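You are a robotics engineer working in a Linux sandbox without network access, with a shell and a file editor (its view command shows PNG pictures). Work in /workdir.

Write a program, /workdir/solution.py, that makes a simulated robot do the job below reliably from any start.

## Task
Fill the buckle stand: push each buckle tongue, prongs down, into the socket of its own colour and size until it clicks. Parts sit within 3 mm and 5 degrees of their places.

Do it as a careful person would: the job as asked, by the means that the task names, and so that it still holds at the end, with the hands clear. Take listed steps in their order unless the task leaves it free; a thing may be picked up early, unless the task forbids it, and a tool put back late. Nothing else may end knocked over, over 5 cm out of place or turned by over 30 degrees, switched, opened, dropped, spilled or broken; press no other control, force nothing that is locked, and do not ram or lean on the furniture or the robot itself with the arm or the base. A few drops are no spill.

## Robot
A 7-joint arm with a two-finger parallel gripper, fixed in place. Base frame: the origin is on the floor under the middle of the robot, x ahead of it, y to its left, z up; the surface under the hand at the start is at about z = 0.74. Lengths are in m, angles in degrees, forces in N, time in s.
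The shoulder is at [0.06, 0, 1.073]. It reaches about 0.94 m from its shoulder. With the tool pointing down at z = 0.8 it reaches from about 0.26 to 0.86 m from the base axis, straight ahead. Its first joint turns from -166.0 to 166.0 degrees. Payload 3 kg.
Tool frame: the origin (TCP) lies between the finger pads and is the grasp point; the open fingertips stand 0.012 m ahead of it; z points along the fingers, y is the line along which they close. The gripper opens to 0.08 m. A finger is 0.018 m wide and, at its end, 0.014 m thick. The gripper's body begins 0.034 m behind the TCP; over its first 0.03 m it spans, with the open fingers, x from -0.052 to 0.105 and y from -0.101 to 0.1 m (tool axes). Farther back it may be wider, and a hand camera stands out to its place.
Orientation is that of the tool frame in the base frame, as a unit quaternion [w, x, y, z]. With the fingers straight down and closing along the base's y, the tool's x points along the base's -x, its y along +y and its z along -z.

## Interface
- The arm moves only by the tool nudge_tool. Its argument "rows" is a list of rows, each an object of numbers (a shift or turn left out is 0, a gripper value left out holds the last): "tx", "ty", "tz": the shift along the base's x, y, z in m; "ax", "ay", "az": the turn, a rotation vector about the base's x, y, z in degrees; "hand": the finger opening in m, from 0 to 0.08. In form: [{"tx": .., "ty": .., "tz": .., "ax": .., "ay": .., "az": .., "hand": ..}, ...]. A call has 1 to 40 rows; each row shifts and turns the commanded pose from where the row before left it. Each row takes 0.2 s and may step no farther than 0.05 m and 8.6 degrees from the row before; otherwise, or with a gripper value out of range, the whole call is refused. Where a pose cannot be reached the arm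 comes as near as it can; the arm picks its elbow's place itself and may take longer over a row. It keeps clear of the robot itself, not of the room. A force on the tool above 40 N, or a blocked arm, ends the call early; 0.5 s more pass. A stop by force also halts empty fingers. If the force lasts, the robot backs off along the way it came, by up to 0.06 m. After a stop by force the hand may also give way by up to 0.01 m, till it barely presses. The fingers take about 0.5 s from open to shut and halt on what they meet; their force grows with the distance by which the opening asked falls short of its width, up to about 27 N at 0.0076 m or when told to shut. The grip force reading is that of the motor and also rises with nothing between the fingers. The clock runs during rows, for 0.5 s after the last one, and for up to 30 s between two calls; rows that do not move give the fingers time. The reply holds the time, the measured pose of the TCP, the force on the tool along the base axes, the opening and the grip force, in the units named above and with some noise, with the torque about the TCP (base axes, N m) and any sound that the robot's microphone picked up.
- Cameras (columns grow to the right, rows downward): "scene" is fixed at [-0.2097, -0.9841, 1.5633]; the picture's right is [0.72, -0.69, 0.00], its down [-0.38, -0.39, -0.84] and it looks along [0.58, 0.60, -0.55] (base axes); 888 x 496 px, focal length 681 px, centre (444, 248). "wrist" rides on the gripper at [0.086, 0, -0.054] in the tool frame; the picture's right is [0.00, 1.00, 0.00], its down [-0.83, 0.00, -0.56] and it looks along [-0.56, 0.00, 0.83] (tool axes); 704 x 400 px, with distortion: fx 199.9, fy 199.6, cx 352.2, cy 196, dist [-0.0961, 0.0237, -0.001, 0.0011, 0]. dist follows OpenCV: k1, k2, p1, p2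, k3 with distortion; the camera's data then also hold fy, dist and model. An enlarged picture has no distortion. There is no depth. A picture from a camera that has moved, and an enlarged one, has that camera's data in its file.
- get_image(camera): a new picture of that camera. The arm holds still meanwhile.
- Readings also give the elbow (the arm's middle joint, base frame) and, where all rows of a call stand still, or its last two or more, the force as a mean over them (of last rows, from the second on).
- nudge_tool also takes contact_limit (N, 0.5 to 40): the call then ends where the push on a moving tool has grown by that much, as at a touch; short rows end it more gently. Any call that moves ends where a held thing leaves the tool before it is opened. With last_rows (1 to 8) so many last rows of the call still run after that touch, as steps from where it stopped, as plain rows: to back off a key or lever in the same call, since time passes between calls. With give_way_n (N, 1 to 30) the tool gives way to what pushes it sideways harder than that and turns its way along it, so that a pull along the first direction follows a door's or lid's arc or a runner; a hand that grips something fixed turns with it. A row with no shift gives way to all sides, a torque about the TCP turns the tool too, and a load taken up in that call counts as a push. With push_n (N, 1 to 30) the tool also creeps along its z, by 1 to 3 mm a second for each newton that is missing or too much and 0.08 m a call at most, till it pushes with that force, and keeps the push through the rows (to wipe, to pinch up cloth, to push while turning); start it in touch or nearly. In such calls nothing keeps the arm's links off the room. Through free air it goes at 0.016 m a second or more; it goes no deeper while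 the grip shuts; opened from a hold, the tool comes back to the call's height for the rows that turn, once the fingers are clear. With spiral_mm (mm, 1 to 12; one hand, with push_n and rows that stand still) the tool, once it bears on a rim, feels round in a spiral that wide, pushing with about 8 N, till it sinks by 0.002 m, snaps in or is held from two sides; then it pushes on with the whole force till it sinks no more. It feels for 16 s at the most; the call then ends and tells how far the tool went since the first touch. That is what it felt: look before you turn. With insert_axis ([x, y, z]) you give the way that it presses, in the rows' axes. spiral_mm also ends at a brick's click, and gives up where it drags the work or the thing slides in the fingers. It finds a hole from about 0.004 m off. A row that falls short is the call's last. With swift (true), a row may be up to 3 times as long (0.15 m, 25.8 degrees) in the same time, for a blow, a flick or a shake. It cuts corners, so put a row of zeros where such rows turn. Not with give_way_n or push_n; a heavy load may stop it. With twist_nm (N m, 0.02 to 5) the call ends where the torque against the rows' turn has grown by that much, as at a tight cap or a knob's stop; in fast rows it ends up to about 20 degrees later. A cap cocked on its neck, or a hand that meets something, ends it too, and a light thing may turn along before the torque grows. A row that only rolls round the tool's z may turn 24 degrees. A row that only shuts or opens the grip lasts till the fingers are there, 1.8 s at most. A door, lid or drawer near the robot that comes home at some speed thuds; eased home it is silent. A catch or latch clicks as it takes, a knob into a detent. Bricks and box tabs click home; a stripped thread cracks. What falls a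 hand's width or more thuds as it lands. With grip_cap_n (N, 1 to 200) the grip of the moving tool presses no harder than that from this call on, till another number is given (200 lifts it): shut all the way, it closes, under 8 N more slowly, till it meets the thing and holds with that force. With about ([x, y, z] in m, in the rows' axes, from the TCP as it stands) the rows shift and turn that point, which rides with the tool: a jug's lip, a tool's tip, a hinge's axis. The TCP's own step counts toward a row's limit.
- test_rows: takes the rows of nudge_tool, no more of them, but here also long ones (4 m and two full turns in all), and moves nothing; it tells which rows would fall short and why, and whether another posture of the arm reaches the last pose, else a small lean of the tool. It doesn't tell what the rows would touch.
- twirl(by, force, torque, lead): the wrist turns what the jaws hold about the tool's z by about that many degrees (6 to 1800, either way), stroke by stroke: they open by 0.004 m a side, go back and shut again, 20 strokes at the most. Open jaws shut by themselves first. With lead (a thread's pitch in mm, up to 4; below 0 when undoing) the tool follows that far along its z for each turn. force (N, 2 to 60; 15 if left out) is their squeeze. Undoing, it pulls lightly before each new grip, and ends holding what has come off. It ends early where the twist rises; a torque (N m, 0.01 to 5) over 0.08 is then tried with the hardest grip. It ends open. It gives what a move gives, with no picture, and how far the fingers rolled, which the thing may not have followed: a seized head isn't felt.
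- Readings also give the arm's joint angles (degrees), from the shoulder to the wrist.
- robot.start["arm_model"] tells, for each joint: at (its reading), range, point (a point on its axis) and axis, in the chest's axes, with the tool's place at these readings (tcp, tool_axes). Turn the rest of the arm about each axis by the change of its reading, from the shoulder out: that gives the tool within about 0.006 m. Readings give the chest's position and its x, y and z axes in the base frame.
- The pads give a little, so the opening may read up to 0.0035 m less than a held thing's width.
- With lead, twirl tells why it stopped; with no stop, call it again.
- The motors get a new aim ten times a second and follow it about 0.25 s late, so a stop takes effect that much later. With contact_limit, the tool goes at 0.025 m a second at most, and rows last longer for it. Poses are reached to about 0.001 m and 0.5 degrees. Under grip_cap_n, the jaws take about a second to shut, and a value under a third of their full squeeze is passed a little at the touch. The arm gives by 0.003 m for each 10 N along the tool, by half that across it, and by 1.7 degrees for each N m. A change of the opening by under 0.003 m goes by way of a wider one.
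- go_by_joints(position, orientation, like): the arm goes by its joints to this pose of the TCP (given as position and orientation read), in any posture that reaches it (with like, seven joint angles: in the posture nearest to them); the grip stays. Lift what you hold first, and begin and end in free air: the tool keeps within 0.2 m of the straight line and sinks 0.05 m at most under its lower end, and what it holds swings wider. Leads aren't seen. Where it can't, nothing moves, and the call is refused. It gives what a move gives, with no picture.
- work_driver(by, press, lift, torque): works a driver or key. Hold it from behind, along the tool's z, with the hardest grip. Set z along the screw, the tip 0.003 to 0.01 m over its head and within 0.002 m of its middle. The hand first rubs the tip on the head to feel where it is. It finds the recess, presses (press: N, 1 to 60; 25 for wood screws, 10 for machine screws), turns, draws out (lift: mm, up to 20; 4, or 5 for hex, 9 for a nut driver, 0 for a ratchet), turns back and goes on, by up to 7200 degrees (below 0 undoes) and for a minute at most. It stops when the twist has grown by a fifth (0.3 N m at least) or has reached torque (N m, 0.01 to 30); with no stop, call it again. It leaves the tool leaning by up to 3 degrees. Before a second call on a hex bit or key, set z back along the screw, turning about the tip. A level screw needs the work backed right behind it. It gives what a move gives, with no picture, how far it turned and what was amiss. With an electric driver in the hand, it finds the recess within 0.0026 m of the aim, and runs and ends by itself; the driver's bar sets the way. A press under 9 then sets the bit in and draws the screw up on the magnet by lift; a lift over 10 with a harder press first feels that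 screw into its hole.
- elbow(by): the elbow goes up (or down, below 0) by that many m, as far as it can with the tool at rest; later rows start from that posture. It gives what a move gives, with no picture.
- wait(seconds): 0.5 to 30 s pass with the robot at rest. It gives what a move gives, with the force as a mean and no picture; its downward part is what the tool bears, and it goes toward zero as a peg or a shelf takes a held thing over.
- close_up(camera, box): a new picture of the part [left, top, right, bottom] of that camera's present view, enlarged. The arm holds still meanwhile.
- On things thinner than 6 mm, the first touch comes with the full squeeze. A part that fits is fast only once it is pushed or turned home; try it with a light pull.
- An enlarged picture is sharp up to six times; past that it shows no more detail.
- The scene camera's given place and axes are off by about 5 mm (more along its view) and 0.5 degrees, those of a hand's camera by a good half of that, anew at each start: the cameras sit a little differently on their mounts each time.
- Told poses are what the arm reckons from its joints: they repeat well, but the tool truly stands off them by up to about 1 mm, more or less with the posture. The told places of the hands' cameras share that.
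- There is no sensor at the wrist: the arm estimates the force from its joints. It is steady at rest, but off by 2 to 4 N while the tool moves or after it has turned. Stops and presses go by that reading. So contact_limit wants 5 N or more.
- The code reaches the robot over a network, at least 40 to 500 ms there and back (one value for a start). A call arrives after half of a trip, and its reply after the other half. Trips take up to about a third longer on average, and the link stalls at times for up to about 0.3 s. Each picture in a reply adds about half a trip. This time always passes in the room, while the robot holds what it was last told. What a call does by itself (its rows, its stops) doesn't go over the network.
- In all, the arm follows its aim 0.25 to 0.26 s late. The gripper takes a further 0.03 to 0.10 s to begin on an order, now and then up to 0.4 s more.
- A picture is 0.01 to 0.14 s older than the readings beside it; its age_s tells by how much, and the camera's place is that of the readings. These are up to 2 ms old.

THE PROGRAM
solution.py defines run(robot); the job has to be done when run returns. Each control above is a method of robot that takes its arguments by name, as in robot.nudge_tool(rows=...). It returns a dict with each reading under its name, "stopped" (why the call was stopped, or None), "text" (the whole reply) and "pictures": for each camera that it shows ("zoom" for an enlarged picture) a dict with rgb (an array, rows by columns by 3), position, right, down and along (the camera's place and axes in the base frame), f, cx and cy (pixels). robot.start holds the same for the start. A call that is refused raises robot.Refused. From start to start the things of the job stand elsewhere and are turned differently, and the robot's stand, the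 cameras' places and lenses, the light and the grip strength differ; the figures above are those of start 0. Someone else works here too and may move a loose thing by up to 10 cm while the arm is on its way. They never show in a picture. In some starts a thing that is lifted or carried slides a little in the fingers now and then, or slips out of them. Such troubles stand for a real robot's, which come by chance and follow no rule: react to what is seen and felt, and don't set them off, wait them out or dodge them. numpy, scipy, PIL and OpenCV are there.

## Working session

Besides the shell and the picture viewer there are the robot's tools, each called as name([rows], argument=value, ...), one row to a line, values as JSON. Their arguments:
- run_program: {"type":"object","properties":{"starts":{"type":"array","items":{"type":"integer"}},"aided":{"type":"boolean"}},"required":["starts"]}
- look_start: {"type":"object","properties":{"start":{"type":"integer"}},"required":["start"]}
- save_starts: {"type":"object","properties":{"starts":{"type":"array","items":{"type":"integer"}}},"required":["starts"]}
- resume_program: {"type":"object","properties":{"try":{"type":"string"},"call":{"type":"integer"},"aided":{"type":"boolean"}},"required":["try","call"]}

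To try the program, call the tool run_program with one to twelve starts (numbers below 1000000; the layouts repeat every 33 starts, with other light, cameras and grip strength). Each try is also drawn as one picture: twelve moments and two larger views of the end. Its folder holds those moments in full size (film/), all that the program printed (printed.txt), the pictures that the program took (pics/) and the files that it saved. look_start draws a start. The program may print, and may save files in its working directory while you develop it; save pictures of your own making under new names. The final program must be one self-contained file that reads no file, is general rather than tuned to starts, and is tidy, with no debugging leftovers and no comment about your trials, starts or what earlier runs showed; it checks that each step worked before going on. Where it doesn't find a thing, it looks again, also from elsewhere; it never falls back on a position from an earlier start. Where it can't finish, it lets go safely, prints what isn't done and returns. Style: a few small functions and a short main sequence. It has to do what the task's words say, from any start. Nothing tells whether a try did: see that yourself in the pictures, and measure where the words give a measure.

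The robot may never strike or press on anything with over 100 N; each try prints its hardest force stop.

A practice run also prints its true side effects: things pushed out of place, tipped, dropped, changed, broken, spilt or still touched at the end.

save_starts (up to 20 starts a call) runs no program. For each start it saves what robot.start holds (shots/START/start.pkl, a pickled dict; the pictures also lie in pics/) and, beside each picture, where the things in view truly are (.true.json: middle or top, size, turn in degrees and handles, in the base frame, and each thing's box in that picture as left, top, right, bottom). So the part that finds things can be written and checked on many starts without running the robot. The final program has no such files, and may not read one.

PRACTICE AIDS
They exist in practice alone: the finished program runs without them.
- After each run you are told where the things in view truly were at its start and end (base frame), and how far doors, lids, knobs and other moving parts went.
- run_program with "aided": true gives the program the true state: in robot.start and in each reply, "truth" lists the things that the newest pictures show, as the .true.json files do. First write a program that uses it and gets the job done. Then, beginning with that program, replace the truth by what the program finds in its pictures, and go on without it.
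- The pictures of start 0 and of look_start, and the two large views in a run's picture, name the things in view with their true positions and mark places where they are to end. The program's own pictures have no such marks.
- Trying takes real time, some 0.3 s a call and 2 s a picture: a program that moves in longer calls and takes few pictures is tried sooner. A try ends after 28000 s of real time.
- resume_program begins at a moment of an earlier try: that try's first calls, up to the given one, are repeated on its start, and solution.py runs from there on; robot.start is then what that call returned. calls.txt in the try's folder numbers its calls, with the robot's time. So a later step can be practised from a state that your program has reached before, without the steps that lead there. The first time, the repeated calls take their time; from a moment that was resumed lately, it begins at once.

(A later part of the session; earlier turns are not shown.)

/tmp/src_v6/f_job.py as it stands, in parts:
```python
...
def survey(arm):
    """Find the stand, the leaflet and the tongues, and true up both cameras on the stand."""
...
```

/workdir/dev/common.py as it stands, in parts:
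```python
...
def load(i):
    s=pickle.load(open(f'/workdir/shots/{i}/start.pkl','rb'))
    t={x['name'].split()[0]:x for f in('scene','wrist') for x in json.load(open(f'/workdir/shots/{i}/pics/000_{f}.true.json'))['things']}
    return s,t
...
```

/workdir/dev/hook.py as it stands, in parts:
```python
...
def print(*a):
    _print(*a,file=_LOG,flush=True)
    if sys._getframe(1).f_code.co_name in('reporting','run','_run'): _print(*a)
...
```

```bash
cd /workdir; cat src/c_arm.py src/d_plan.py
```

```text
# ---------------------------------------------------------------- the arm

MAST = (-0.15, 0.16)  # where the robot's own camera mast stands
FOREARM = np.array([(0, 10, 60), (0, 75, 58), (70, 80, 42), (140, 60, 45), (210, 15, 62), (290, 0, 65)]) * MM


def hand_spheres(gap):
    """Spheres (x, y, z, radius) in tool axes that cover the fingers, the hand and its camera."""
    finger = min(gap, 0.08) / 2 / MM
    spheres = [(93, 0, -64, 20), (55, 0, -80, 12), (0, 0, -130, 46), (0, 0, -180, 55), (0, 0, -220, 52)]
    for side in (-1, 1):
        spheres += [(0, side * (finger + 7), 1, 10), (0, side * (finger + 17), -22, 12), (-45, side * 11, -53, 9),
                    (0, side * 76, -112, 27), (0, side * 89, -47, 13)]
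        spheres += [(0, side * min(y, 102 - r), z, r) for y in (12, 36, 58, 79) for z, r in ((-56, 23), (-82, 27))]
    return np.array(spheres) * MM


def fingertips(gap):
    """The corners, in tool axes, of boxes around the two dark fingertips."""
    return [box((-12, 12), (side * (gap / 2 / MM - 2), side * (gap / 2 / MM + 17)), (-14, 14)) for side in (-1, 1)]


class Kinematics:
    """Forward and inverse kinematics from the robot's own arm model, for rows of joint angles in degrees."""

    def __init__(self, start):
        model, chest = start['arm_model'], pose_from(start['chest position'], start['chest axes'])
        self.at, (self.low, self.high) = np.array(model['at']), np.transpose(model['range']) + [[6], [-6]]
        self.high[0] = 120  # the elbow off the mast
        self.low[2:4], self.high[2], self.high[5] = (-80, 36), 80, 130  # elbow up and bent, hand off the forearm
        self.points, self.axes = apply(chest, model['point']), np.array(model['axis']) @ chest[:3, :3].T
        self.axes /= norm(self.axes, axis=1)[:, None]
        self.tool = chest @ pose_from(model['tcp'], model['tool_axes'])

    def forward(self, joints):
        """The tool's poses, and a point and the axis of each joint."""
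        vectors = (self.axes * (joints - self.at)[..., None]).reshape(-1, 3)
        links = np.tile(np.eye(4), (len(joints), 7, 1, 1))
        links[..., :3, :3] = Rotation.from_rotvec(vectors, degrees=True).as_matrix().reshape(-1, 7, 3, 3)
        links[..., :3, 3:] = (np.eye(3) - links[..., :3, :3]) @ self.points[..., None]
        for index in range(1, 7):
            links[:, index] = links[:, index - 1] @ links[:, index]
        points, axes = ((links[..., :3, :3] @ v[..., None])[..., 0] for v in (self.points, self.axes))
        return links[:, 6] @ self.tool, points + links[..., :3, 3], axes

    def spheres(self, joints, hand):
        """For each posture, spheres (x, y, z, radius) that cover the hand and the forearm."""
        return np.array([np.vstack([placed(pose, hand), [*points[3], 0.11],
                                    np.c_[points[5] + FOREARM[:, :2] @ [-axes[4], axes[5]], FOREARM[:, 2]]])
                         for pose, points, axes in zip(*self.forward(joints))])

    def strain(self, joints):
        """For each joint, a measure that grows toward its limits."""
        return np.exp((joints - self.high) / 15) + np.exp((self.low - joints) / 15)

    def solve(self, goals, joints, stiffness=0.3, easing=0):
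        """Postures near the given ones for these poses, and which are reached.  Stiffness 0: their places only."""
        for count in range(easing + 15):
            poses, points, axes = self.forward(joints)
            turns = Rotation.from_matrix(goals[..., :3, :3] @ poses[:, :3, :3].mT).as_rotvec()
            error = np.c_[goals[..., :3, 3] - poses[:, :3, 3], stiffness * turns][..., None]
            slopes = np.dstack([np.cross(axes, poses[:, None, :3, 3] - points), stiffness * axes]).mT
            ease = (self.strain(joints - 1) - self.strain(joints + 1))[..., None] * 2 * (count < easing)
            for _ in range(2):
                damped = slopes @ slopes.mT + 3e-4 * np.eye(6)
                step = np.degrees(ease + slopes.mT @ np.linalg.solve(damped, error - slopes @ ease))[..., 0]
                slopes = slopes * ~(((joints <= self.low) & (step < 0)) | ((joints >= self.high) & (step > 0)))[:, None]
            step *= 20 / np.abs(step).max(1, keepdims=True).clip(20)
            joints = (joints + step).clip(self.low, self.high)
        return joints, norm(error[..., 0], axis=1) < MM

    def postures(self, *goals):
        """The different postures at the last of these poses from which the arm can pass through them all."""
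        heading = np.degrees(np.arctan2(*(goals[0][:3, 3] - self.points[0])[1::-1]))
        joints = np.array([(heading, 45, 0, 95, forearm, 20, roll) for forearm in (0, 70, -70, 135, -135)
                           for roll in (70, 0, -90, -170)])
        joints, good = self.solve(goals[0], joints, easing=35)
        for goal in goals[1:]:
            before = joints
            joints, reached = self.solve(goal, joints)
            good &= reached & (np.abs(joints - before).max(1) < 35)
        found = []
        for posture in sorted(joints[good], key=lambda posture: self.strain(posture).sum()):
            if all(np.abs(posture - other).max() > 25 for other in found):
                found.append(posture)
        return found


# ---------------------------------------------------------------- planning

class Room:
    """Where things are, and how far the arm is from them."""

    def __init__(self, stand, leaflet):
        self.stand, self.leaflet, self.loose, self.filled, self.seen_table = stand, leaflet, {}, [], []

    def fixtures(self):
        columns = [(self.stand, b.column(b in self.filled)) for b in BUCKLES]
        return [(self.leaflet, LEAFLET), (self.stand, BASE)] + columns

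    def clearance(self, skip=None, sunk=0):
        """A function that gives the least distance of spheres from the table, the wall and all things but one."""
        solids = self.fixtures() + [(self.leaflet, WALL), (frame(UP * (TABLE - sunk)), TABLE_TOP)]
        solids += [(pose, b.tongue.corners) for b, pose in self.loose.items() if b is not skip]
        around = np.array([d for d in itertools.product((-1, 0, 1), repeat=3) if any(d)] + [(0, -263, 147)])
        normals = np.array([around / norm(around, axis=1)[:, None] @ pose[:3, :3].T for pose, _ in solids])
        extents = np.array([(apply(*solid) @ n.T).max(0) for solid, n in zip(solids, normals)])
        return lambda spheres: ((np.tensordot(spheres[..., :3], normals, (-1, -1)) - extents).max(-1).min(-1)
                                - spheres[..., 3]).min(-1)

    def on_table(self, place):
        x, y, _ = apply(inv(self.leaflet), place)
        return abs(x) < 0.53 and -0.4 < y < 0.22

    def exposure(self, places):
        """How far places lie beyond the known table top, or too near the stand or leaflet to put a thing down."""
        outlines = [apply(*solid) for solid in self.fixtures()[:2]]
        beyond = [(np.c_[places[:, :2], np.ones(len(places))] @ ConvexHull(outline[:, :2]).equations.T).max(1)
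                  for outline in outlines + [np.vstack(outlines + self.seen_table)]]
        return np.max([0.05 - beyond[0], 0.05 - beyond[1], beyond[2] - 0.01], axis=0).clip(0)

    def seat(self, buckle, held):
        """The tongue's pose in its socket, turned so that the hand that holds it is on the robot's side."""
        seat = self.stand @ frame(buckle.mouth)
        outward = (seat @ inv(held))[:2, 2] @ self.leaflet[:2, 1] > 0
        return seat if outward else seat @ frame(turn=UP * 180)


def suits_socket(held):
    """Whether a tongue held like this can go in with the hand leaning, its camera below and its fingers off the rim."""
    lean = np.degrees(np.arctan2(-held[2, 2], -held[0, 2]))
    return abs(held[1, 0]) > 0.99 and 27 < lean < 68 and apply(inv(held), (9 * MM, 0, 12 * MM))[2] > 1.5 * MM


def grasp(buckle, pose, skew, lean, play=PLAYS[0]):
    """The tool pose that grips a resting tongue, and the opening to come with.

    With no skew the fingers close on the sides of its body.  A positive lean lifts the camera.
    The play tells how many mm away from the tongue each finger comes down.
    """
    across = pose[:3, 0] if abs(pose[2, 0]) < 0.7 else pose[:3, 1]
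    centre = apply(pose, UP * (buckle.body / 2 + 2 * MM) if abs(np.cos(np.radians(skew))) > 0.8 else buckle.middle)
    tool = frame(centre, UP * (skew + np.degrees(np.arctan2(across[1], across[0])) + 90)) @ frame(turn=(180, 0, 0))
    points = apply(inv(tool) @ pose, buckle.tongue.points)
    between = points[np.abs(points[:, 0]) < 0.013, 1]
    fingers = between.min() - play[0] * MM, between.max() + play[1] * MM
    tool = tool @ frame((0, np.mean(fingers), 0), (0, lean, 0)) @ frame(UP * -0.008)
    tool = tool @ frame(UP * min(0, apply(inv(tool) @ pose, buckle.tongue.corners)[:, 2].min() + 0.03))  # off the palm
    lowest = apply(tool, box((-9, 9), (0,), (12,)))[:, 2].min()
    return raised(tool, max(0, TABLE + 1.5 * MM - lowest)), np.ptp(fingers)


def descent(tool, opening):
    """The hand's spheres as it comes straight down to a tool pose."""
    return np.vstack([placed(raised(tool, up), hand_spheres(opening)) for up in (0, LIFT / 2, LIFT)])


def approaches(model, clearance, tool, opening):
    """The postures above a tool pose from which the hand can come straight down to it."""
    if opening > 0.081 or clearance(descent(tool, opening)) < 0:
        return []
    return [joints for joints in model.postures(tool, raised(tool, LIFT))
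            if clearance(model.spheres(model.solve(tool, joints[None])[0], hand_spheres(0)[:5])) > 0.006]


def socket_approaches(model, room, buckle, held):
    """The postures before the socket from which the held tongue can be put in."""
    if not suits_socket(held):
        return []
    tool = room.seat(buckle, held) @ inv(held)
    hover = raised(tool, buckle.prong + 0.015)
    ways = (model.postures(tool, hover, frame(tool[:3, 2] * (-back, -back, 0)) @ hover) for back in (0.09, 0.04, 0))
    return next(filter(None, ways), [])


def laying(buckle, held):
    """The tool pose that sets the held tongue down at the origin, as flat as a lean of 50 degrees allows."""
    tools = [FLAT @ frame(turn=UP * flip) @ inv(held) for flip in (0, 180)]
    tool = min(tools, key=lambda tool: tool[2, 2] - 0.3 * tool[2, 0])  # fingers down, camera up
    lean = np.degrees(np.arctan2(tool[2, 0], -tool[2, 2]))
    tongue = tool @ frame(turn=(0, min(0, 50 - lean), 0)) @ held
    return resting(buckle, frame(-tongue[:3, 3]) @ tongue, np.zeros(3)) @ inv(held)


def plan_lay_down(model, room, buckle, held, opening, leans=(45, 50)):
    """The postures above a place to lay the held tongue, where it can be gripped again with these leans."""
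    clearance, roomy = room.clearance(buckle), room.clearance(buckle, sunk=0.1)
    flat = resting(buckle, FLAT, np.zeros(3))
    ways = [(laying(buckle, held), opening)] + [grasp(buckle, flat, 0, lean) for lean in leans]
    if (descent(*ways[0]) @ (0, 0, 1, -1)).min() < TABLE:
        return []
    spots = apply(room.leaflet, box(range(-420, 421, 30), range(-280, -99, 20), (0,)))
    spots = [spot for spot in spots[room.exposure(spots) == 0]
             if all(norm(spot - apply(pose, b.middle)) > 0.085 for b, pose in room.loose.items() if b is not buckle)]
    here, heading = room.loose[buckle][:3, 3], turn_between(np.eye(4), room.leaflet)[2]
    spots.sort(key=lambda spot: 0.3 * norm(spot - here) + abs(norm(spot[:2]) - 0.62))
    for spot, turn in itertools.product(spots[:60], (0, 30, -30, 60, -60, 90, -90)):
        there = [(frame((*spot[:2], 0), UP * (heading + turn)) @ tool, gap) for tool, gap in ways]
        free = all(roomy(descent(*way)) > 0.018 for way in there)
        if free and all(approaches(model, clearance, *way) for way in there):
            return approaches(model, clearance, *there[0])
    return []


def plan_pick(model, room, buckle):
    """The tool pose, opening and postures to pick the tongue up: for its socket, or else to lay it down better."""
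    pose, clearance, roomy = room.loose[buckle], room.clearance(buckle), room.clearance(buckle, sunk=0.1)
    ways = []
    for skew, side, lean, play in itertools.product(SKEWS, (0, 180), LEANS, PLAYS):
        tool, opening = grasp(buckle, pose, skew + side, lean, play)
        cost = (SKEWS.index(skew) + 0.1 * LEANS.index(lean) + 3 * min(2, PLAYS.index(play))
                + 1000 * max(0, 0.013 - roomy(descent(tool, opening))))
        ways.append((cost - 6 * suits_socket(inv(tool) @ pose), tool, opening))
    for _, tool, opening in sorted(ways, key=lambda way: way[0]):
        postures, held = approaches(model, clearance, tool, opening), inv(tool) @ pose
        if postures and (socket_approaches(model, room, buckle, held) if suits_socket(held)
                         else plan_lay_down(model, room, buckle, held, opening)):
            return tool, opening, postures
    raise Trouble('the hand cannot get at the tongue')


def hemmed_in(model, room, buckle):
    """Whether the tongues before this one, once in their sockets, would keep the hand from it."""
    later = copy.copy(room)
    later.filled = BUCKLES[:BUCKLES.index(buckle)]
    later.loose = {b: pose for b, pose in room.loose.items() if b not in later.filled}
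    try:
        return buckle in later.loose and not plan_pick(model, later, buckle)
    except Trouble:
        return True


def route(model, room, start, goals, hand, carried=None):
    """The postures on the best clear way from the start to one of the goals.  It is low and over open table."""
    clearance, ways = room.clearance(skip=carried), []
    for goal, up, back in itertools.product(goals, (0, 0.04, 0.08, 0.14, 0.22), (0, 0.05, 0.1, 0.16)):
        ends = model.forward(np.array([start, goal]))[0]
        count = 2 + int(max(np.abs(goal - start).max() / 40, norm((ends[1] - ends[0])[:3, 3]) / 0.15))
        stops = frame(UP * up - room.leaflet[:3, 1] * back) @ np.linspace(*ends, count)
        cost = up + 0.3 * back + np.abs(goal - start).sum() / 1500 + 0.3 * model.strain(goal).sum()
        ways.append((cost + (10 * room.exposure(stops[:, :3, 3]).mean() if carried else 0), goal, stops, up + back))
    for _, goal, stops, detour in sorted(ways, key=lambda way: way[0]):
        stops[:, :3, :3] = np.eye(3)
        between = model.solve(stops, np.linspace(start, goal, len(stops)), stiffness=0)[0]
        path = np.vstack([start, between if detour else between[1:-1], goal])
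        samples = np.vstack([start] + [np.linspace(a, b, 7)[1:] for a, b in zip(path, path[1:])])
        gaps, gone = clearance(model.spheres(samples, hand)), np.arange(len(samples)) * MM - 2 * MM
        if (gaps >= np.minimum(0.02, np.minimum(gaps[0] + gone, gaps[-1] + gone[::-1]))).all():
            return path[1:]
    raise Trouble('there is no clear way')
```

```bash
cd /workdir; cat src/e_robot.py src/f_job.py; cat /tmp/sub.py; cat dev/build.sh
```

```text
# ---------------------------------------------------------------- the robot

class Arm:
    """The robot's controls, cameras and latest readings.  load is the buckle in the hand, held its pose there."""

    def __init__(self, robot):
        self.robot, self.model, self.load, self.held = robot, Kinematics(robot.start), None, None
        self.latched = False
        self.note(robot.start)
        self.aim, self.offsets = self.pose, {'wrist': np.eye(4), 'scene': np.eye(4)}
        self.mount = inv(self.pose) @ View(robot.start['pictures']['wrist']).pose

    def note(self, reply):
        self.pose = frame(reply['position'])
        self.pose[:3, :3] = Rotation.from_quat(np.roll(reply['orientation'], -1)).as_matrix()
        self.joints, self.gap = np.array(reply['joint angles']), reply['finger_gap']
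        self.force = np.array(reply['contact_force'])

    def ask(self, control, **arguments):
        """Use a control, and listen: a buckle snaps as its catch takes and pops as it lets go."""
        try:
            reply = getattr(self.robot, control)(**arguments)
        except self.robot.Refused as reason:
            raise Refusal(f'{control} was refused: {reason}') from None
        sound = reply['text'].partition('heard:')[2]
        self.latched = (self.latched or 'snap' in sound or 'click' in sound) and 'pop' not in sound
        return reply

    def call(self, control, goal, **arguments):
        """Use a control that takes the tool to a goal, and check on the load.  Returns whether it went all the way."""
        reply = self.ask(control, **arguments)
        self.note(reply)
        short = bool(reply['stopped']) or 'out of reach' in reply['text']
        if short:
            way = (goal - self.aim)[:3, 3] + 1e-9
            on_line = frame(way * ((self.pose - goal)[:3, 3] @ way) / (way @ way)) @ goal
            goal = on_line if near(on_line, self.pose, 0.004, 2) else self.pose
        self.aim = goal
        if self.load and (self.gap < 0.006 or 'left the tool' in (reply['stopped'] or '')):
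            self.load = None
            raise Trouble('it has slipped out of the fingers')
        return not short

    def move(self, goal, step=0.03, **limits):
        """Go straight to a tool pose.  Returns whether nothing stopped the move."""
        shift, turn = (goal - self.aim)[:3, 3], turn_between(self.aim, goal)
        count = int(np.clip(np.ceil(max(norm(shift) / step, norm(turn) / 6)), 1, 40))
        row = dict(zip(('tx', 'ty', 'tz', 'ax', 'ay', 'az'), (np.r_[shift, turn] / count).tolist()))
        return self.call('nudge_tool', goal, rows=[row] * count, **limits)

    def grip(self, opening):
        self.load = None
        self.call('nudge_tool', self.aim, rows=[{'hand': min(float(opening), 0.08)}])

    def swing(self, joints, halvings=2):
        """Go to a posture.  A step that is refused is halved, and at last made as a straight move."""
        goal = self.model.forward(joints[None])[0][0]
        turn = np.roll(Rotation.from_matrix(goal[:3, :3]).as_quat(), 1)
        try:
            there = self.call('go_by_joints', goal, position=goal[:3, 3].tolist(), orientation=turn.tolist(),
                              like=joints.tolist())
        except Refusal:
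            if halvings:
                self.swing((self.joints + joints) / 2, halvings - 1)
                return self.swing(joints, halvings - 1)
            there = self.move(goal)
        if not there:
            raise Trouble('the arm was stopped on its way')

    def travel(self, room, postures):
        """Go by a clear way to one of the postures."""
        hand = hand_spheres(self.gap)
        if self.load:
            hand = np.vstack([hand, [*apply(self.held, self.load.middle), 0.035]])
        for joints in route(self.model, room, self.joints, postures, hand, self.load):
            self.swing(joints)

    def look(self, camera, points=None):
        """A view through a camera, enlarged around the points if there are any."""
        lens = self.robot.start['pictures'][camera]
        size = np.array(lens['rgb'].shape[1::-1])
        corners = np.r_[0, 0, size]
        if points is not None:
            eye = (self.pose @ self.mount if camera == 'wrist' else View(lens).pose) @ self.offsets[camera]
            matrix = np.array([[lens['f'], 0, lens['cx']], [0, lens.get('fy', lens['f']), lens['cy']], [0, 0, 1]])
            pixels = cv2.projectPoints(apply(inv(eye), points), np.zeros(3), np.zeros(3), matrix, lens.get('dist'))[0]
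            corners = np.r_[(pixels.min(0)[0] - 12).clip(0, size - 40), (pixels.max(0)[0] + 12).clip(40, size)]
        view = View(self.ask('close_up', camera=camera, box=corners.tolist())['pictures']['zoom'], self.offsets[camera])
        if camera == 'wrist':
            self.pose = view.pose @ inv(self.mount @ self.offsets[camera])
        return view


# ---------------------------------------------------------------- looking round

def unhook(arm):
    """If the forearm lies behind the mast, swing it away, stretch it upward and bring it over."""
    joints = arm.joints.copy()
    elbow, wrist = arm.model.forward(joints[None])[1][0, [3, 5], :2] - MAST
    if wrist[1] > 0 and np.linalg.det([elbow, wrist]) < 0.02:
        for moved, angles in (([0], joints[0] + 25), ([3, 5], (40, 20)), ([1, 2], 0)):
            joints[moved] = angles
            arm.swing(joints)


def find_fixtures(arm):
    """The stand and the leaflet.  If they aren't seen, the arm swings out of the way and it looks again."""
    home = arm.joints
    for swing, camera in itertools.product((0, 30, -30), ('scene', 'wrist')):
        if abs(arm.joints[0] - home[0] - swing) > 5:
            arm.swing(home + np.eye(7)[0] * swing)
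        view = arm.look(camera)
        stand, score = stand_fit(view, [stand_guess(view)])
        if score > 0.5:
            stand, _ = stand_fit(arm.look(camera, apply(stand, stand_shape().corners)), [stand])
            leaflet = leaflet_guess(view, stand @ frame(turn=UP * 180 * (stand[:3, 1] @ stand[:3, 3] < 0)))
            if leaflet is not None:
                return camera, view.pose, stand, leaflet
    raise Trouble('the stand and its leaflet were not found')


def lookout(arm, room, across, turn):
    """Go where the hand camera overlooks the table in front of the stand."""
    tool = room.leaflet @ frame((across, -0.16, 0.2), UP * (turn - 90)) @ frame(turn=(180, 0, 0))
    arm.travel(room, arm.model.postures(tool))


def viewpoints(arm, room):
    """Each camera in turn: first with the arm where it is, then with the arm at places along the table."""
    yield from ('wrist', 'scene')
    if not arm.load:
        arm.grip(0.08)
    for across, turn in ((0, 0), (-0.2, 30), (0.2, -30), (-0.2, -60), (0.2, 60)):
        with contextlib.suppress(Trouble):
            lookout(arm, room, across, turn)
            yield from ('wrist', 'scene')


def survey(arm):
    """Find the stand, the leaflet and the tongues, and true up both cameras on the stand."""
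    unhook(arm)
    camera, eye, seen, leaflet = find_fixtures(arm)
    room, sightings = Room(level(seen), level(leaflet)), []
    for across, turn in ((-0.05, -50), (0, 0), (0.05, 50)):
        lookout(arm, room, across, turn)
        view = arm.look('wrist', apply(room.stand, stand_shape().corners))
        stand, score = stand_fit(view, [room.stand, stand_guess(view)])
        if score > 0.6:
            sightings.append((view.pose, stand))
    if not sightings:
        raise Trouble('the hand camera does not see the stand')
    arm.offsets['wrist'], room.stand = camera_offset(sightings)
    room.leaflet = level(room.stand @ inv(seen) @ leaflet)
    if camera == 'scene':
        arm.offsets['scene'] = inv(eye) @ room.stand @ inv(seen) @ eye
    for camera in ('wrist', 'scene'):
        spot_tongues(arm, room, camera)
    return room


def spot_stand(room, view):
    """Note the stand's new place if that fits clearly better than the old one.  Returns whether all of it was seen."""
    reach = view.pixels(room.stand[:3, 3], 3 * MM)
    _, old = fit(view, stand_shape(room.filled), room.stand, (2, 2, 2, 0.3, 0.3, 0.5), reach)
    pose, score = stand_fit(view, [room.stand, stand_guess(view)], room.filled)
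    seen = score > 0.6 and view.shows(pose, BASE) == 1
    if seen and score > old + 0.15:
        room.stand = level(pose)
    return seen


def spot_tongues(arm, room, camera, wanted=None):
    """Look once, and measure the wanted tongue and any that lies where none was known.  Returns whether it was seen."""
    view, found = arm.look(camera), False
    spot_stand(room, view)
    for buckle in [b for b in BUCKLES if b not in room.filled]:
        hidden = [apply(room.leaflet, LEAFLET), apply(room.stand, buckle.column(False))]
        if buckle.colour == 'black':
            hidden += [apply(room.stand, SHADED_BASE)] + [apply(arm.pose, tip) for tip in fingertips(arm.gap)]
        known = apply(room.loose[buckle], buckle.middle) if buckle in room.loose else room.stand[:3, 3]
        places = [place for place, area in view.patches(buckle.colour, TABLE + buckle.thick / 2, hidden)
                  if 0.15 < area / buckle.width / (buckle.body + buckle.prong) < 3 and room.on_table(place)]
        for place in sorted(places, key=lambda place: norm(place - known))[:3]:
            if buckle is not wanted and buckle in room.loose and norm(place - known) < 0.02:
                break
            pose, score = tongue_guess(arm.look(camera, place + box((-40, 40), (-40, 40), (0,))), buckle, place)
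            if score > 0.5:
                room.loose[buckle], found = pose, found or buckle is wanted
                room.seen_table.append(apply(pose, buckle.tongue.corners))
                break
    return found


def find_tongue(arm, room, buckle):
    if not any(spot_tongues(arm, room, camera, buckle) for camera in viewpoints(arm, room)):
        raise Trouble('the tongue was not found')


def find_stand(arm, room):
    if not any(spot_stand(room, arm.look(camera)) for camera in viewpoints(arm, room)):
        raise Trouble('the stand was not found')


def measure_held(arm):
    """Measure the tongue's pose in the hand, where it may have slid or turned between the pads."""
    view, fits = arm.look('wrist', apply(arm.pose @ arm.held, arm.load.tongue.corners * 1.15)), []
    turns, slides = (0, 15, -15, 30, -30), (0, 0.007, -0.007)
    guesses = [arm.pose @ frame((x, 0, z), (0, turn, 0)) @ arm.held for turn in turns for x in slides for z in slides]
    guesses += [arm.pose @ frame(turn=arm.held[:3, 1] * turn) @ arm.held for turn in turns[1:]]
    for guess in guesses:
        fits.append(fit(view, arm.load.tongue, guess, (4, 4, 4, 6, 3, 3), view.pixels(guess[:3, 3], 3 * MM)))
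        if best(fits)[1] > 0.75:
            break
    pose, score = best(fits)
    if score < 0.5:
        raise Trouble('it cannot be made out in the hand')
    arm.held = inv(arm.pose) @ pose


def measure_socket(arm, room, buckle):
    """Measure the stand around one socket.  Returns whether it is still where it was."""
    view = arm.look('wrist', apply(room.stand, box((-100, 100), (-30, 30), (20, 80)) + buckle.mouth * (1, 0, 0)))
    shape, unit = stand_shape(room.filled, base=False), view.pixels(apply(room.stand, buckle.mouth), 2.5 * MM)
    pose, score = best(fit(view, shape, room.stand, (3 * k, 3 * k, 1.5, 0.1, 0.1, 0.7 * k), unit * k) for k in (1, 3))
    if score > 0.5:
        room.stand = pose
    return score > 0.5


# ---------------------------------------------------------------- the job

def pick(arm, room, buckle):
    """Pick a tongue up, once it has been seen from right above to lie where the grasp was planned."""
    if not spot_tongues(arm, room, 'scene', buckle):
        find_tongue(arm, room, buckle)
    for _ in range(5):
        planned = room.loose[buckle]
        tool, opening, postures = plan_pick(arm.model, room, buckle)
        if abs(arm.gap - min(opening, 0.08)) > 0.003:
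            arm.grip(opening)
        arm.travel(room, postures)
        find_tongue(arm, room, buckle)
        height, tool = tool[2, 3], room.loose[buckle] @ inv(planned) @ tool
        tool[2, 3] = height
        if near(raised(tool, LIFT), arm.pose, 0.004, 4) and room.clearance(buckle)(descent(tool, opening)) > -0.002:
            break
    else:
        raise Trouble('the tongue keeps moving')
    arm.move(raised(tool, 0.025))
    if not arm.move(tool, 0.004, contact_limit=8) and not near(arm.pose, tool, 0.003, 3):
        raise Trouble('the hand touched something on its way down')
    arm.grip(0)
    if arm.gap < 0.006:
        raise Trouble('the fingers shut on nothing')
    place = apply(room.loose[buckle], buckle.middle)
    pose, score = tongue_guess(arm.look('wrist', place + box((-35, 35), (-35, 35), (0,))), buckle, place)
    arm.load, arm.held = buckle, inv(arm.pose) @ (pose if score > 0.5 else room.loose[buckle])
    arm.move(raised(tool, LIFT))
    measure_held(arm)


def lay_down(arm, room, buckle):
    """Lay the held tongue on the table, if possible where it is easy to pick up again."""
    opening = min(arm.gap + 0.018, 0.08)
    with reporting(f'Laying the {buckle.colour} tongue down'):
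        arm.travel(room, plan_lay_down(arm.model, room, buckle, arm.held, opening)
                   or plan_lay_down(arm.model, room, buckle, arm.held, opening, leans=()))
    if arm.load:
        height = apply(arm.pose @ arm.held, buckle.tongue.corners)[:, 2].min() - TABLE
        arm.move(raised(arm.pose, -height - 0.003), 0.003, contact_limit=6)
        room.loose[buckle] = arm.pose @ arm.held
        arm.grip(opening)


def let_go(arm, room, buckle):
    """Put down what is still held, and lift the empty hand off the table."""
    if arm.load:
        lay_down(arm, room, buckle)
    if arm.pose[2, 3] < TABLE + LIFT:
        if arm.gap < buckle.width + 0.005:
            arm.grip(buckle.width + 0.012)
        arm.move(raised(arm.pose, LIFT))


def align(arm, room, buckle):
    """Bring the prongs just above the socket.  Returns the tool pose at which the tongue is home."""
    for _ in range(6):
        measure_held(arm)
        if not suits_socket(arm.held):
            raise Trouble('the tongue has turned in the fingers')
        if not measure_socket(arm, room, buckle):
            arm.move(raised(arm.pose, LIFT))
            find_stand(arm, room)
            arm.travel(room, socket_approaches(arm.model, room, buckle, arm.held))
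            continue
        home = room.seat(buckle, arm.held) @ inv(arm.held)
        hover = raised(home, buckle.prong + 0.006)
        if near(arm.pose, hover, 0.002, 1.5):
            return home
        arm.move(hover)
    raise Trouble('the tongue does not settle over its socket')


def enter(arm, room, buckle, home):
    """Feel the prongs into the socket's mouth.  Returns whether they are in."""
    for aside in (0, 0.8, -0.8, 1.6, -1.6):
        line = frame(room.stand[:3, 1] * aside * MM) @ home
        arm.move(raised(line, buckle.prong + 0.003))
        arm.move(raised(line, buckle.prong - 0.012), 0.002, contact_limit=7)
        if arm.pose[2, 3] < home[2, 3] + buckle.prong - 0.006:
            return True
    return False


def press(arm, home):
    """Push the tongue down by stages until it clicks, and try it with a light pull.  Returns whether it is fast."""
    arm.latched = False
    for depth in np.arange(0.002, 0.02, 0.004):
        arm.move(raised(arm.aim, home[2, 3] - depth - arm.aim[2, 3]), 0.003, contact_limit=25)
        if arm.latched or arm.force[2] > 25:
            break
    seated = arm.pose
    arm.move(raised(seated, 0.001), 0.001)
    risen = arm.pose[2, 3] - seated[2, 3]
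    arm.move(seated)
    return arm.latched and risen < 0.0005


def release(arm, buckle):
    """Open the hand and draw it back.  Returns whether the catch has held."""
    arm.grip(buckle.width + 0.008)
    arm.move(arm.aim @ frame(UP * -0.05))
    return arm.latched


def push_home(arm, room, buckle):
    """Make one try at the socket.  Returns whether the tongue is fast in it, with the hand drawn back."""
    try:
        home = align(arm, room, buckle)
        return enter(arm, room, buckle, home) and press(arm, home) and release(arm, buckle)
    except Trouble:
        if arm.load:
            raise
        return False


def draw_out(arm, room, buckle):
    """Lift a tongue that is not fast out of its socket, gripping it again if it has left the hand."""
    home = room.seat(buckle, arm.held) @ inv(arm.held)
    if not arm.load:
        arm.grip(buckle.width + 0.008)
        arm.move(home, 0.005, contact_limit=8)
        arm.grip(0)
        arm.load = buckle
    arm.move(raised(arm.pose, home[2, 3] + buckle.prong + 0.01 - arm.pose[2, 3]), 0.005)


def insert(arm, room, buckle):
    """Put the held tongue into its socket until it is fast."""
    for _ in range(TRIES):
        if push_home(arm, room, buckle):
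            room.filled.append(buckle)
            del room.loose[buckle]
            return
        draw_out(arm, room, buckle)
    raise Trouble('it does not click home')


def fill(arm, room, buckle):
    """Pick a tongue up and, if the hand can take it there as it is held, put it into its socket."""
    pick(arm, room, buckle)
    postures = socket_approaches(arm.model, room, buckle, arm.held)
    if postures:
        arm.travel(room, postures)
        insert(arm, room, buckle)


def attempt(step, arm, room, buckle):
    """Try a step with one tongue.  If that is still held afterwards, it is laid where it is easier to grip."""
    for action in (step, let_go):
        with reporting(f'The {buckle.colour} tongue'):
            action(arm, room, buckle)


def run(robot):
    arm, filled = Arm(robot), []
    with reporting('Stopped'):
        room = survey(arm)
        filled = room.filled
        for buckle in BUCKLES:
            if hemmed_in(arm.model, room, buckle):
                attempt(pick, arm, room, buckle)
        for _ in range(ROUNDS):
            for buckle, _ in itertools.product(BUCKLES, range(TRIES)):
                if buckle not in filled:
                    attempt(fill, arm, room, buckle)
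            lookout(arm, room, 0, 0)
            if len(filled) == len(BUCKLES):
                break
    missing = ', '.join(buckle.colour for buckle in BUCKLES if buckle not in filled)
    print(f'Not done. Sockets still to fill: {missing}.' if missing else 'All five tongues are home.')
def sub(f,a,b):
    f='/workdir/src/'+f; s=open(f).read(); assert s.count(a)==1,(f,a,s.count(a)); open(f,'w').write(s.replace(a,b))
cd /workdir; cat src/[a-z]_*.py > solution.py; [ "$1" = final ] || cat dev/hook.py >> solution.py; python -m py_compile solution.py && rm -rf __pycache__; wc -l solution.py
```

```bash
cd /workdir; cat dev/calib.py; python - <<'E'
import pickle, numpy as np
d=pickle.load(open('/tmp/survey.pkl','rb'))
print(type(d), len(d))
k=list(d)[0] if isinstance(d,dict) else 0
print(k, d[k])
E
```

```text
exec(open('/workdir/dev/show.py').read().split("if __name__")[0])
def sightings(run):
    S=shots(run); out=[]
    for i,s in S.items():
        if s['tag'].endswith('wrist survey/survey'):
            f=max(s['fits'][2::3],key=lambda f:f[2]); out.append((View(s['pic']).pose,f[1],f[2],i))
    return out
if __name__=='__main__':
  for run in sys.argv[1:]:
    o=sightings(run)
    for cam,st,sc,i in o: print(i,'%.2f'%sc,st[:3,3]*1e3,turn_between(level(st),st),np.degrees(np.arctan2(st[1,0],st[0,0])).round(2),'cam',cam[:3,3],cam[:3,2])
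    off,st=camera_offset([(c,s) for c,s,sc,i in o if sc>.6]); print(off[:3,3]*1e3,turn_between(np.eye(4),off),st[:3,3])
    for cam,seen,sc,i in o: m=inv(st)@cam@off@inv(cam)@seen; print('  miss',m[:3,3]*1e3,turn_between(np.eye(4),m))
<class 'list'> 79
0 ('019_start11', [({'position': array([0.3142, 0.4841, 0.9938]), 'right': array([ 0.0822,  0.9966, -0.0044]), 'down': array([ 0.8239, -0.0655,  0.563 ]), 'along': array([ 0.5608, -0.05  , -0.8265]), 'f': 347.6, 'cx': 275.7, 'cy': 233.7, 'age_s': 0.025, 'rgb': array([137,  80,  78, ...,  66,  96, 130], shape=(388485,), dtype=uint8)}, array([[ 0.56097427,  0.82783324,  0.        ,  0.46573337],
       [-0.82783324,  0.56097427,  0.        ,  0.50464709],
       [ 0.        ,  0.        ,  1.        ,  0.74      ],
       [ 0.        ,  0.        ,  0.        ,  1.        ]]), (array([[ 0.56820178,  0.8228756 ,  0.00474109,  0.45018608],
       [-0.82286847,  0.56821895, -0.00383484,  0.50166392],
       [-0.00584957, -0.00172233,  0.99998141,  0.74071211],
       [ 0.        ,  0.        ,  0.        ,  1.        ]]), 0.9278481012658227)), ({'position': array([0.3743, 0.3806, 0.994 ]), 'right': array([-0.7079,  0.7063, -0.0011]), 'down': array([0.5847, 0.5869, 0.5601]), 'along': array([ 0.3962,  0.3959, -0.8284]), 'f': 493.6, 'cx': 319.5, 'cy': 223.3, 'age_s': 0.047, 'rgb': array([137,  80,  78, ...,  66,  96, 130], shape=(328300,), dtype=uint8)}, array([[ 0.56097427,  0.82783324,  0.        ,  0.46573337],
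       [-0.82783324,  0.56097427,  0.        ,  0.50464709],
       [ 0.        ,  0.        ,  1.        ,  0.74      ],
       [ 0.        ,  0.        ,  0.        ,  1.        ]]), (array([[ 0.56641284,  0.82411861,  0.00223912,  0.45037869],
       [-0.824121  ,  0.5664069 ,  0.00279343,  0.50055007],
       [ 0.00103386, -0.00342754,  0.99999359,  0.74092536],
       [ 0.        ,  0.        ,  0.        ,  1.        ]]), 0.926208651399491)), ({'position': array([0.4785, 0.3203, 0.9936]), 'right': array([-9.961e-01, -8.740e-02,  2.000e-04]), 'down': array([-0.0722,  0.8252,  0.5603]), 'along': array([-0.0491,  0.5582, -0.8283]), 'f': 333.2, 'cx': 391.3, 'cy': 214.6, 'age_s': 0.04, 'rgb': array([137,  80,  78, ...,  66,  96, 130], shape=(377122,), dtype=uint8)}, array([[ 0.56097427,  0.82783324,  0.        ,  0.46573337],
       [-0.82783324,  0.56097427,  0.        ,  0.50464709],
       [ 0.        ,  0.        ,  1.        ,  0.74      ],
       [ 0.        ,  0.        ,  0.        ,  1.        ]]), (array([[ 0.56713536,  0.82360633,  0.00548609,  0.45165098],
       [-0.82361402,  0.56708172,  0.00884724,  0.49909099],
       [ 0.00417558, -0.009536  ,  0.99994581,  0.74192336],
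       [ 0.        ,  0.        ,  0.        ,  1.        ]]), 0.8461538461538461))])
```

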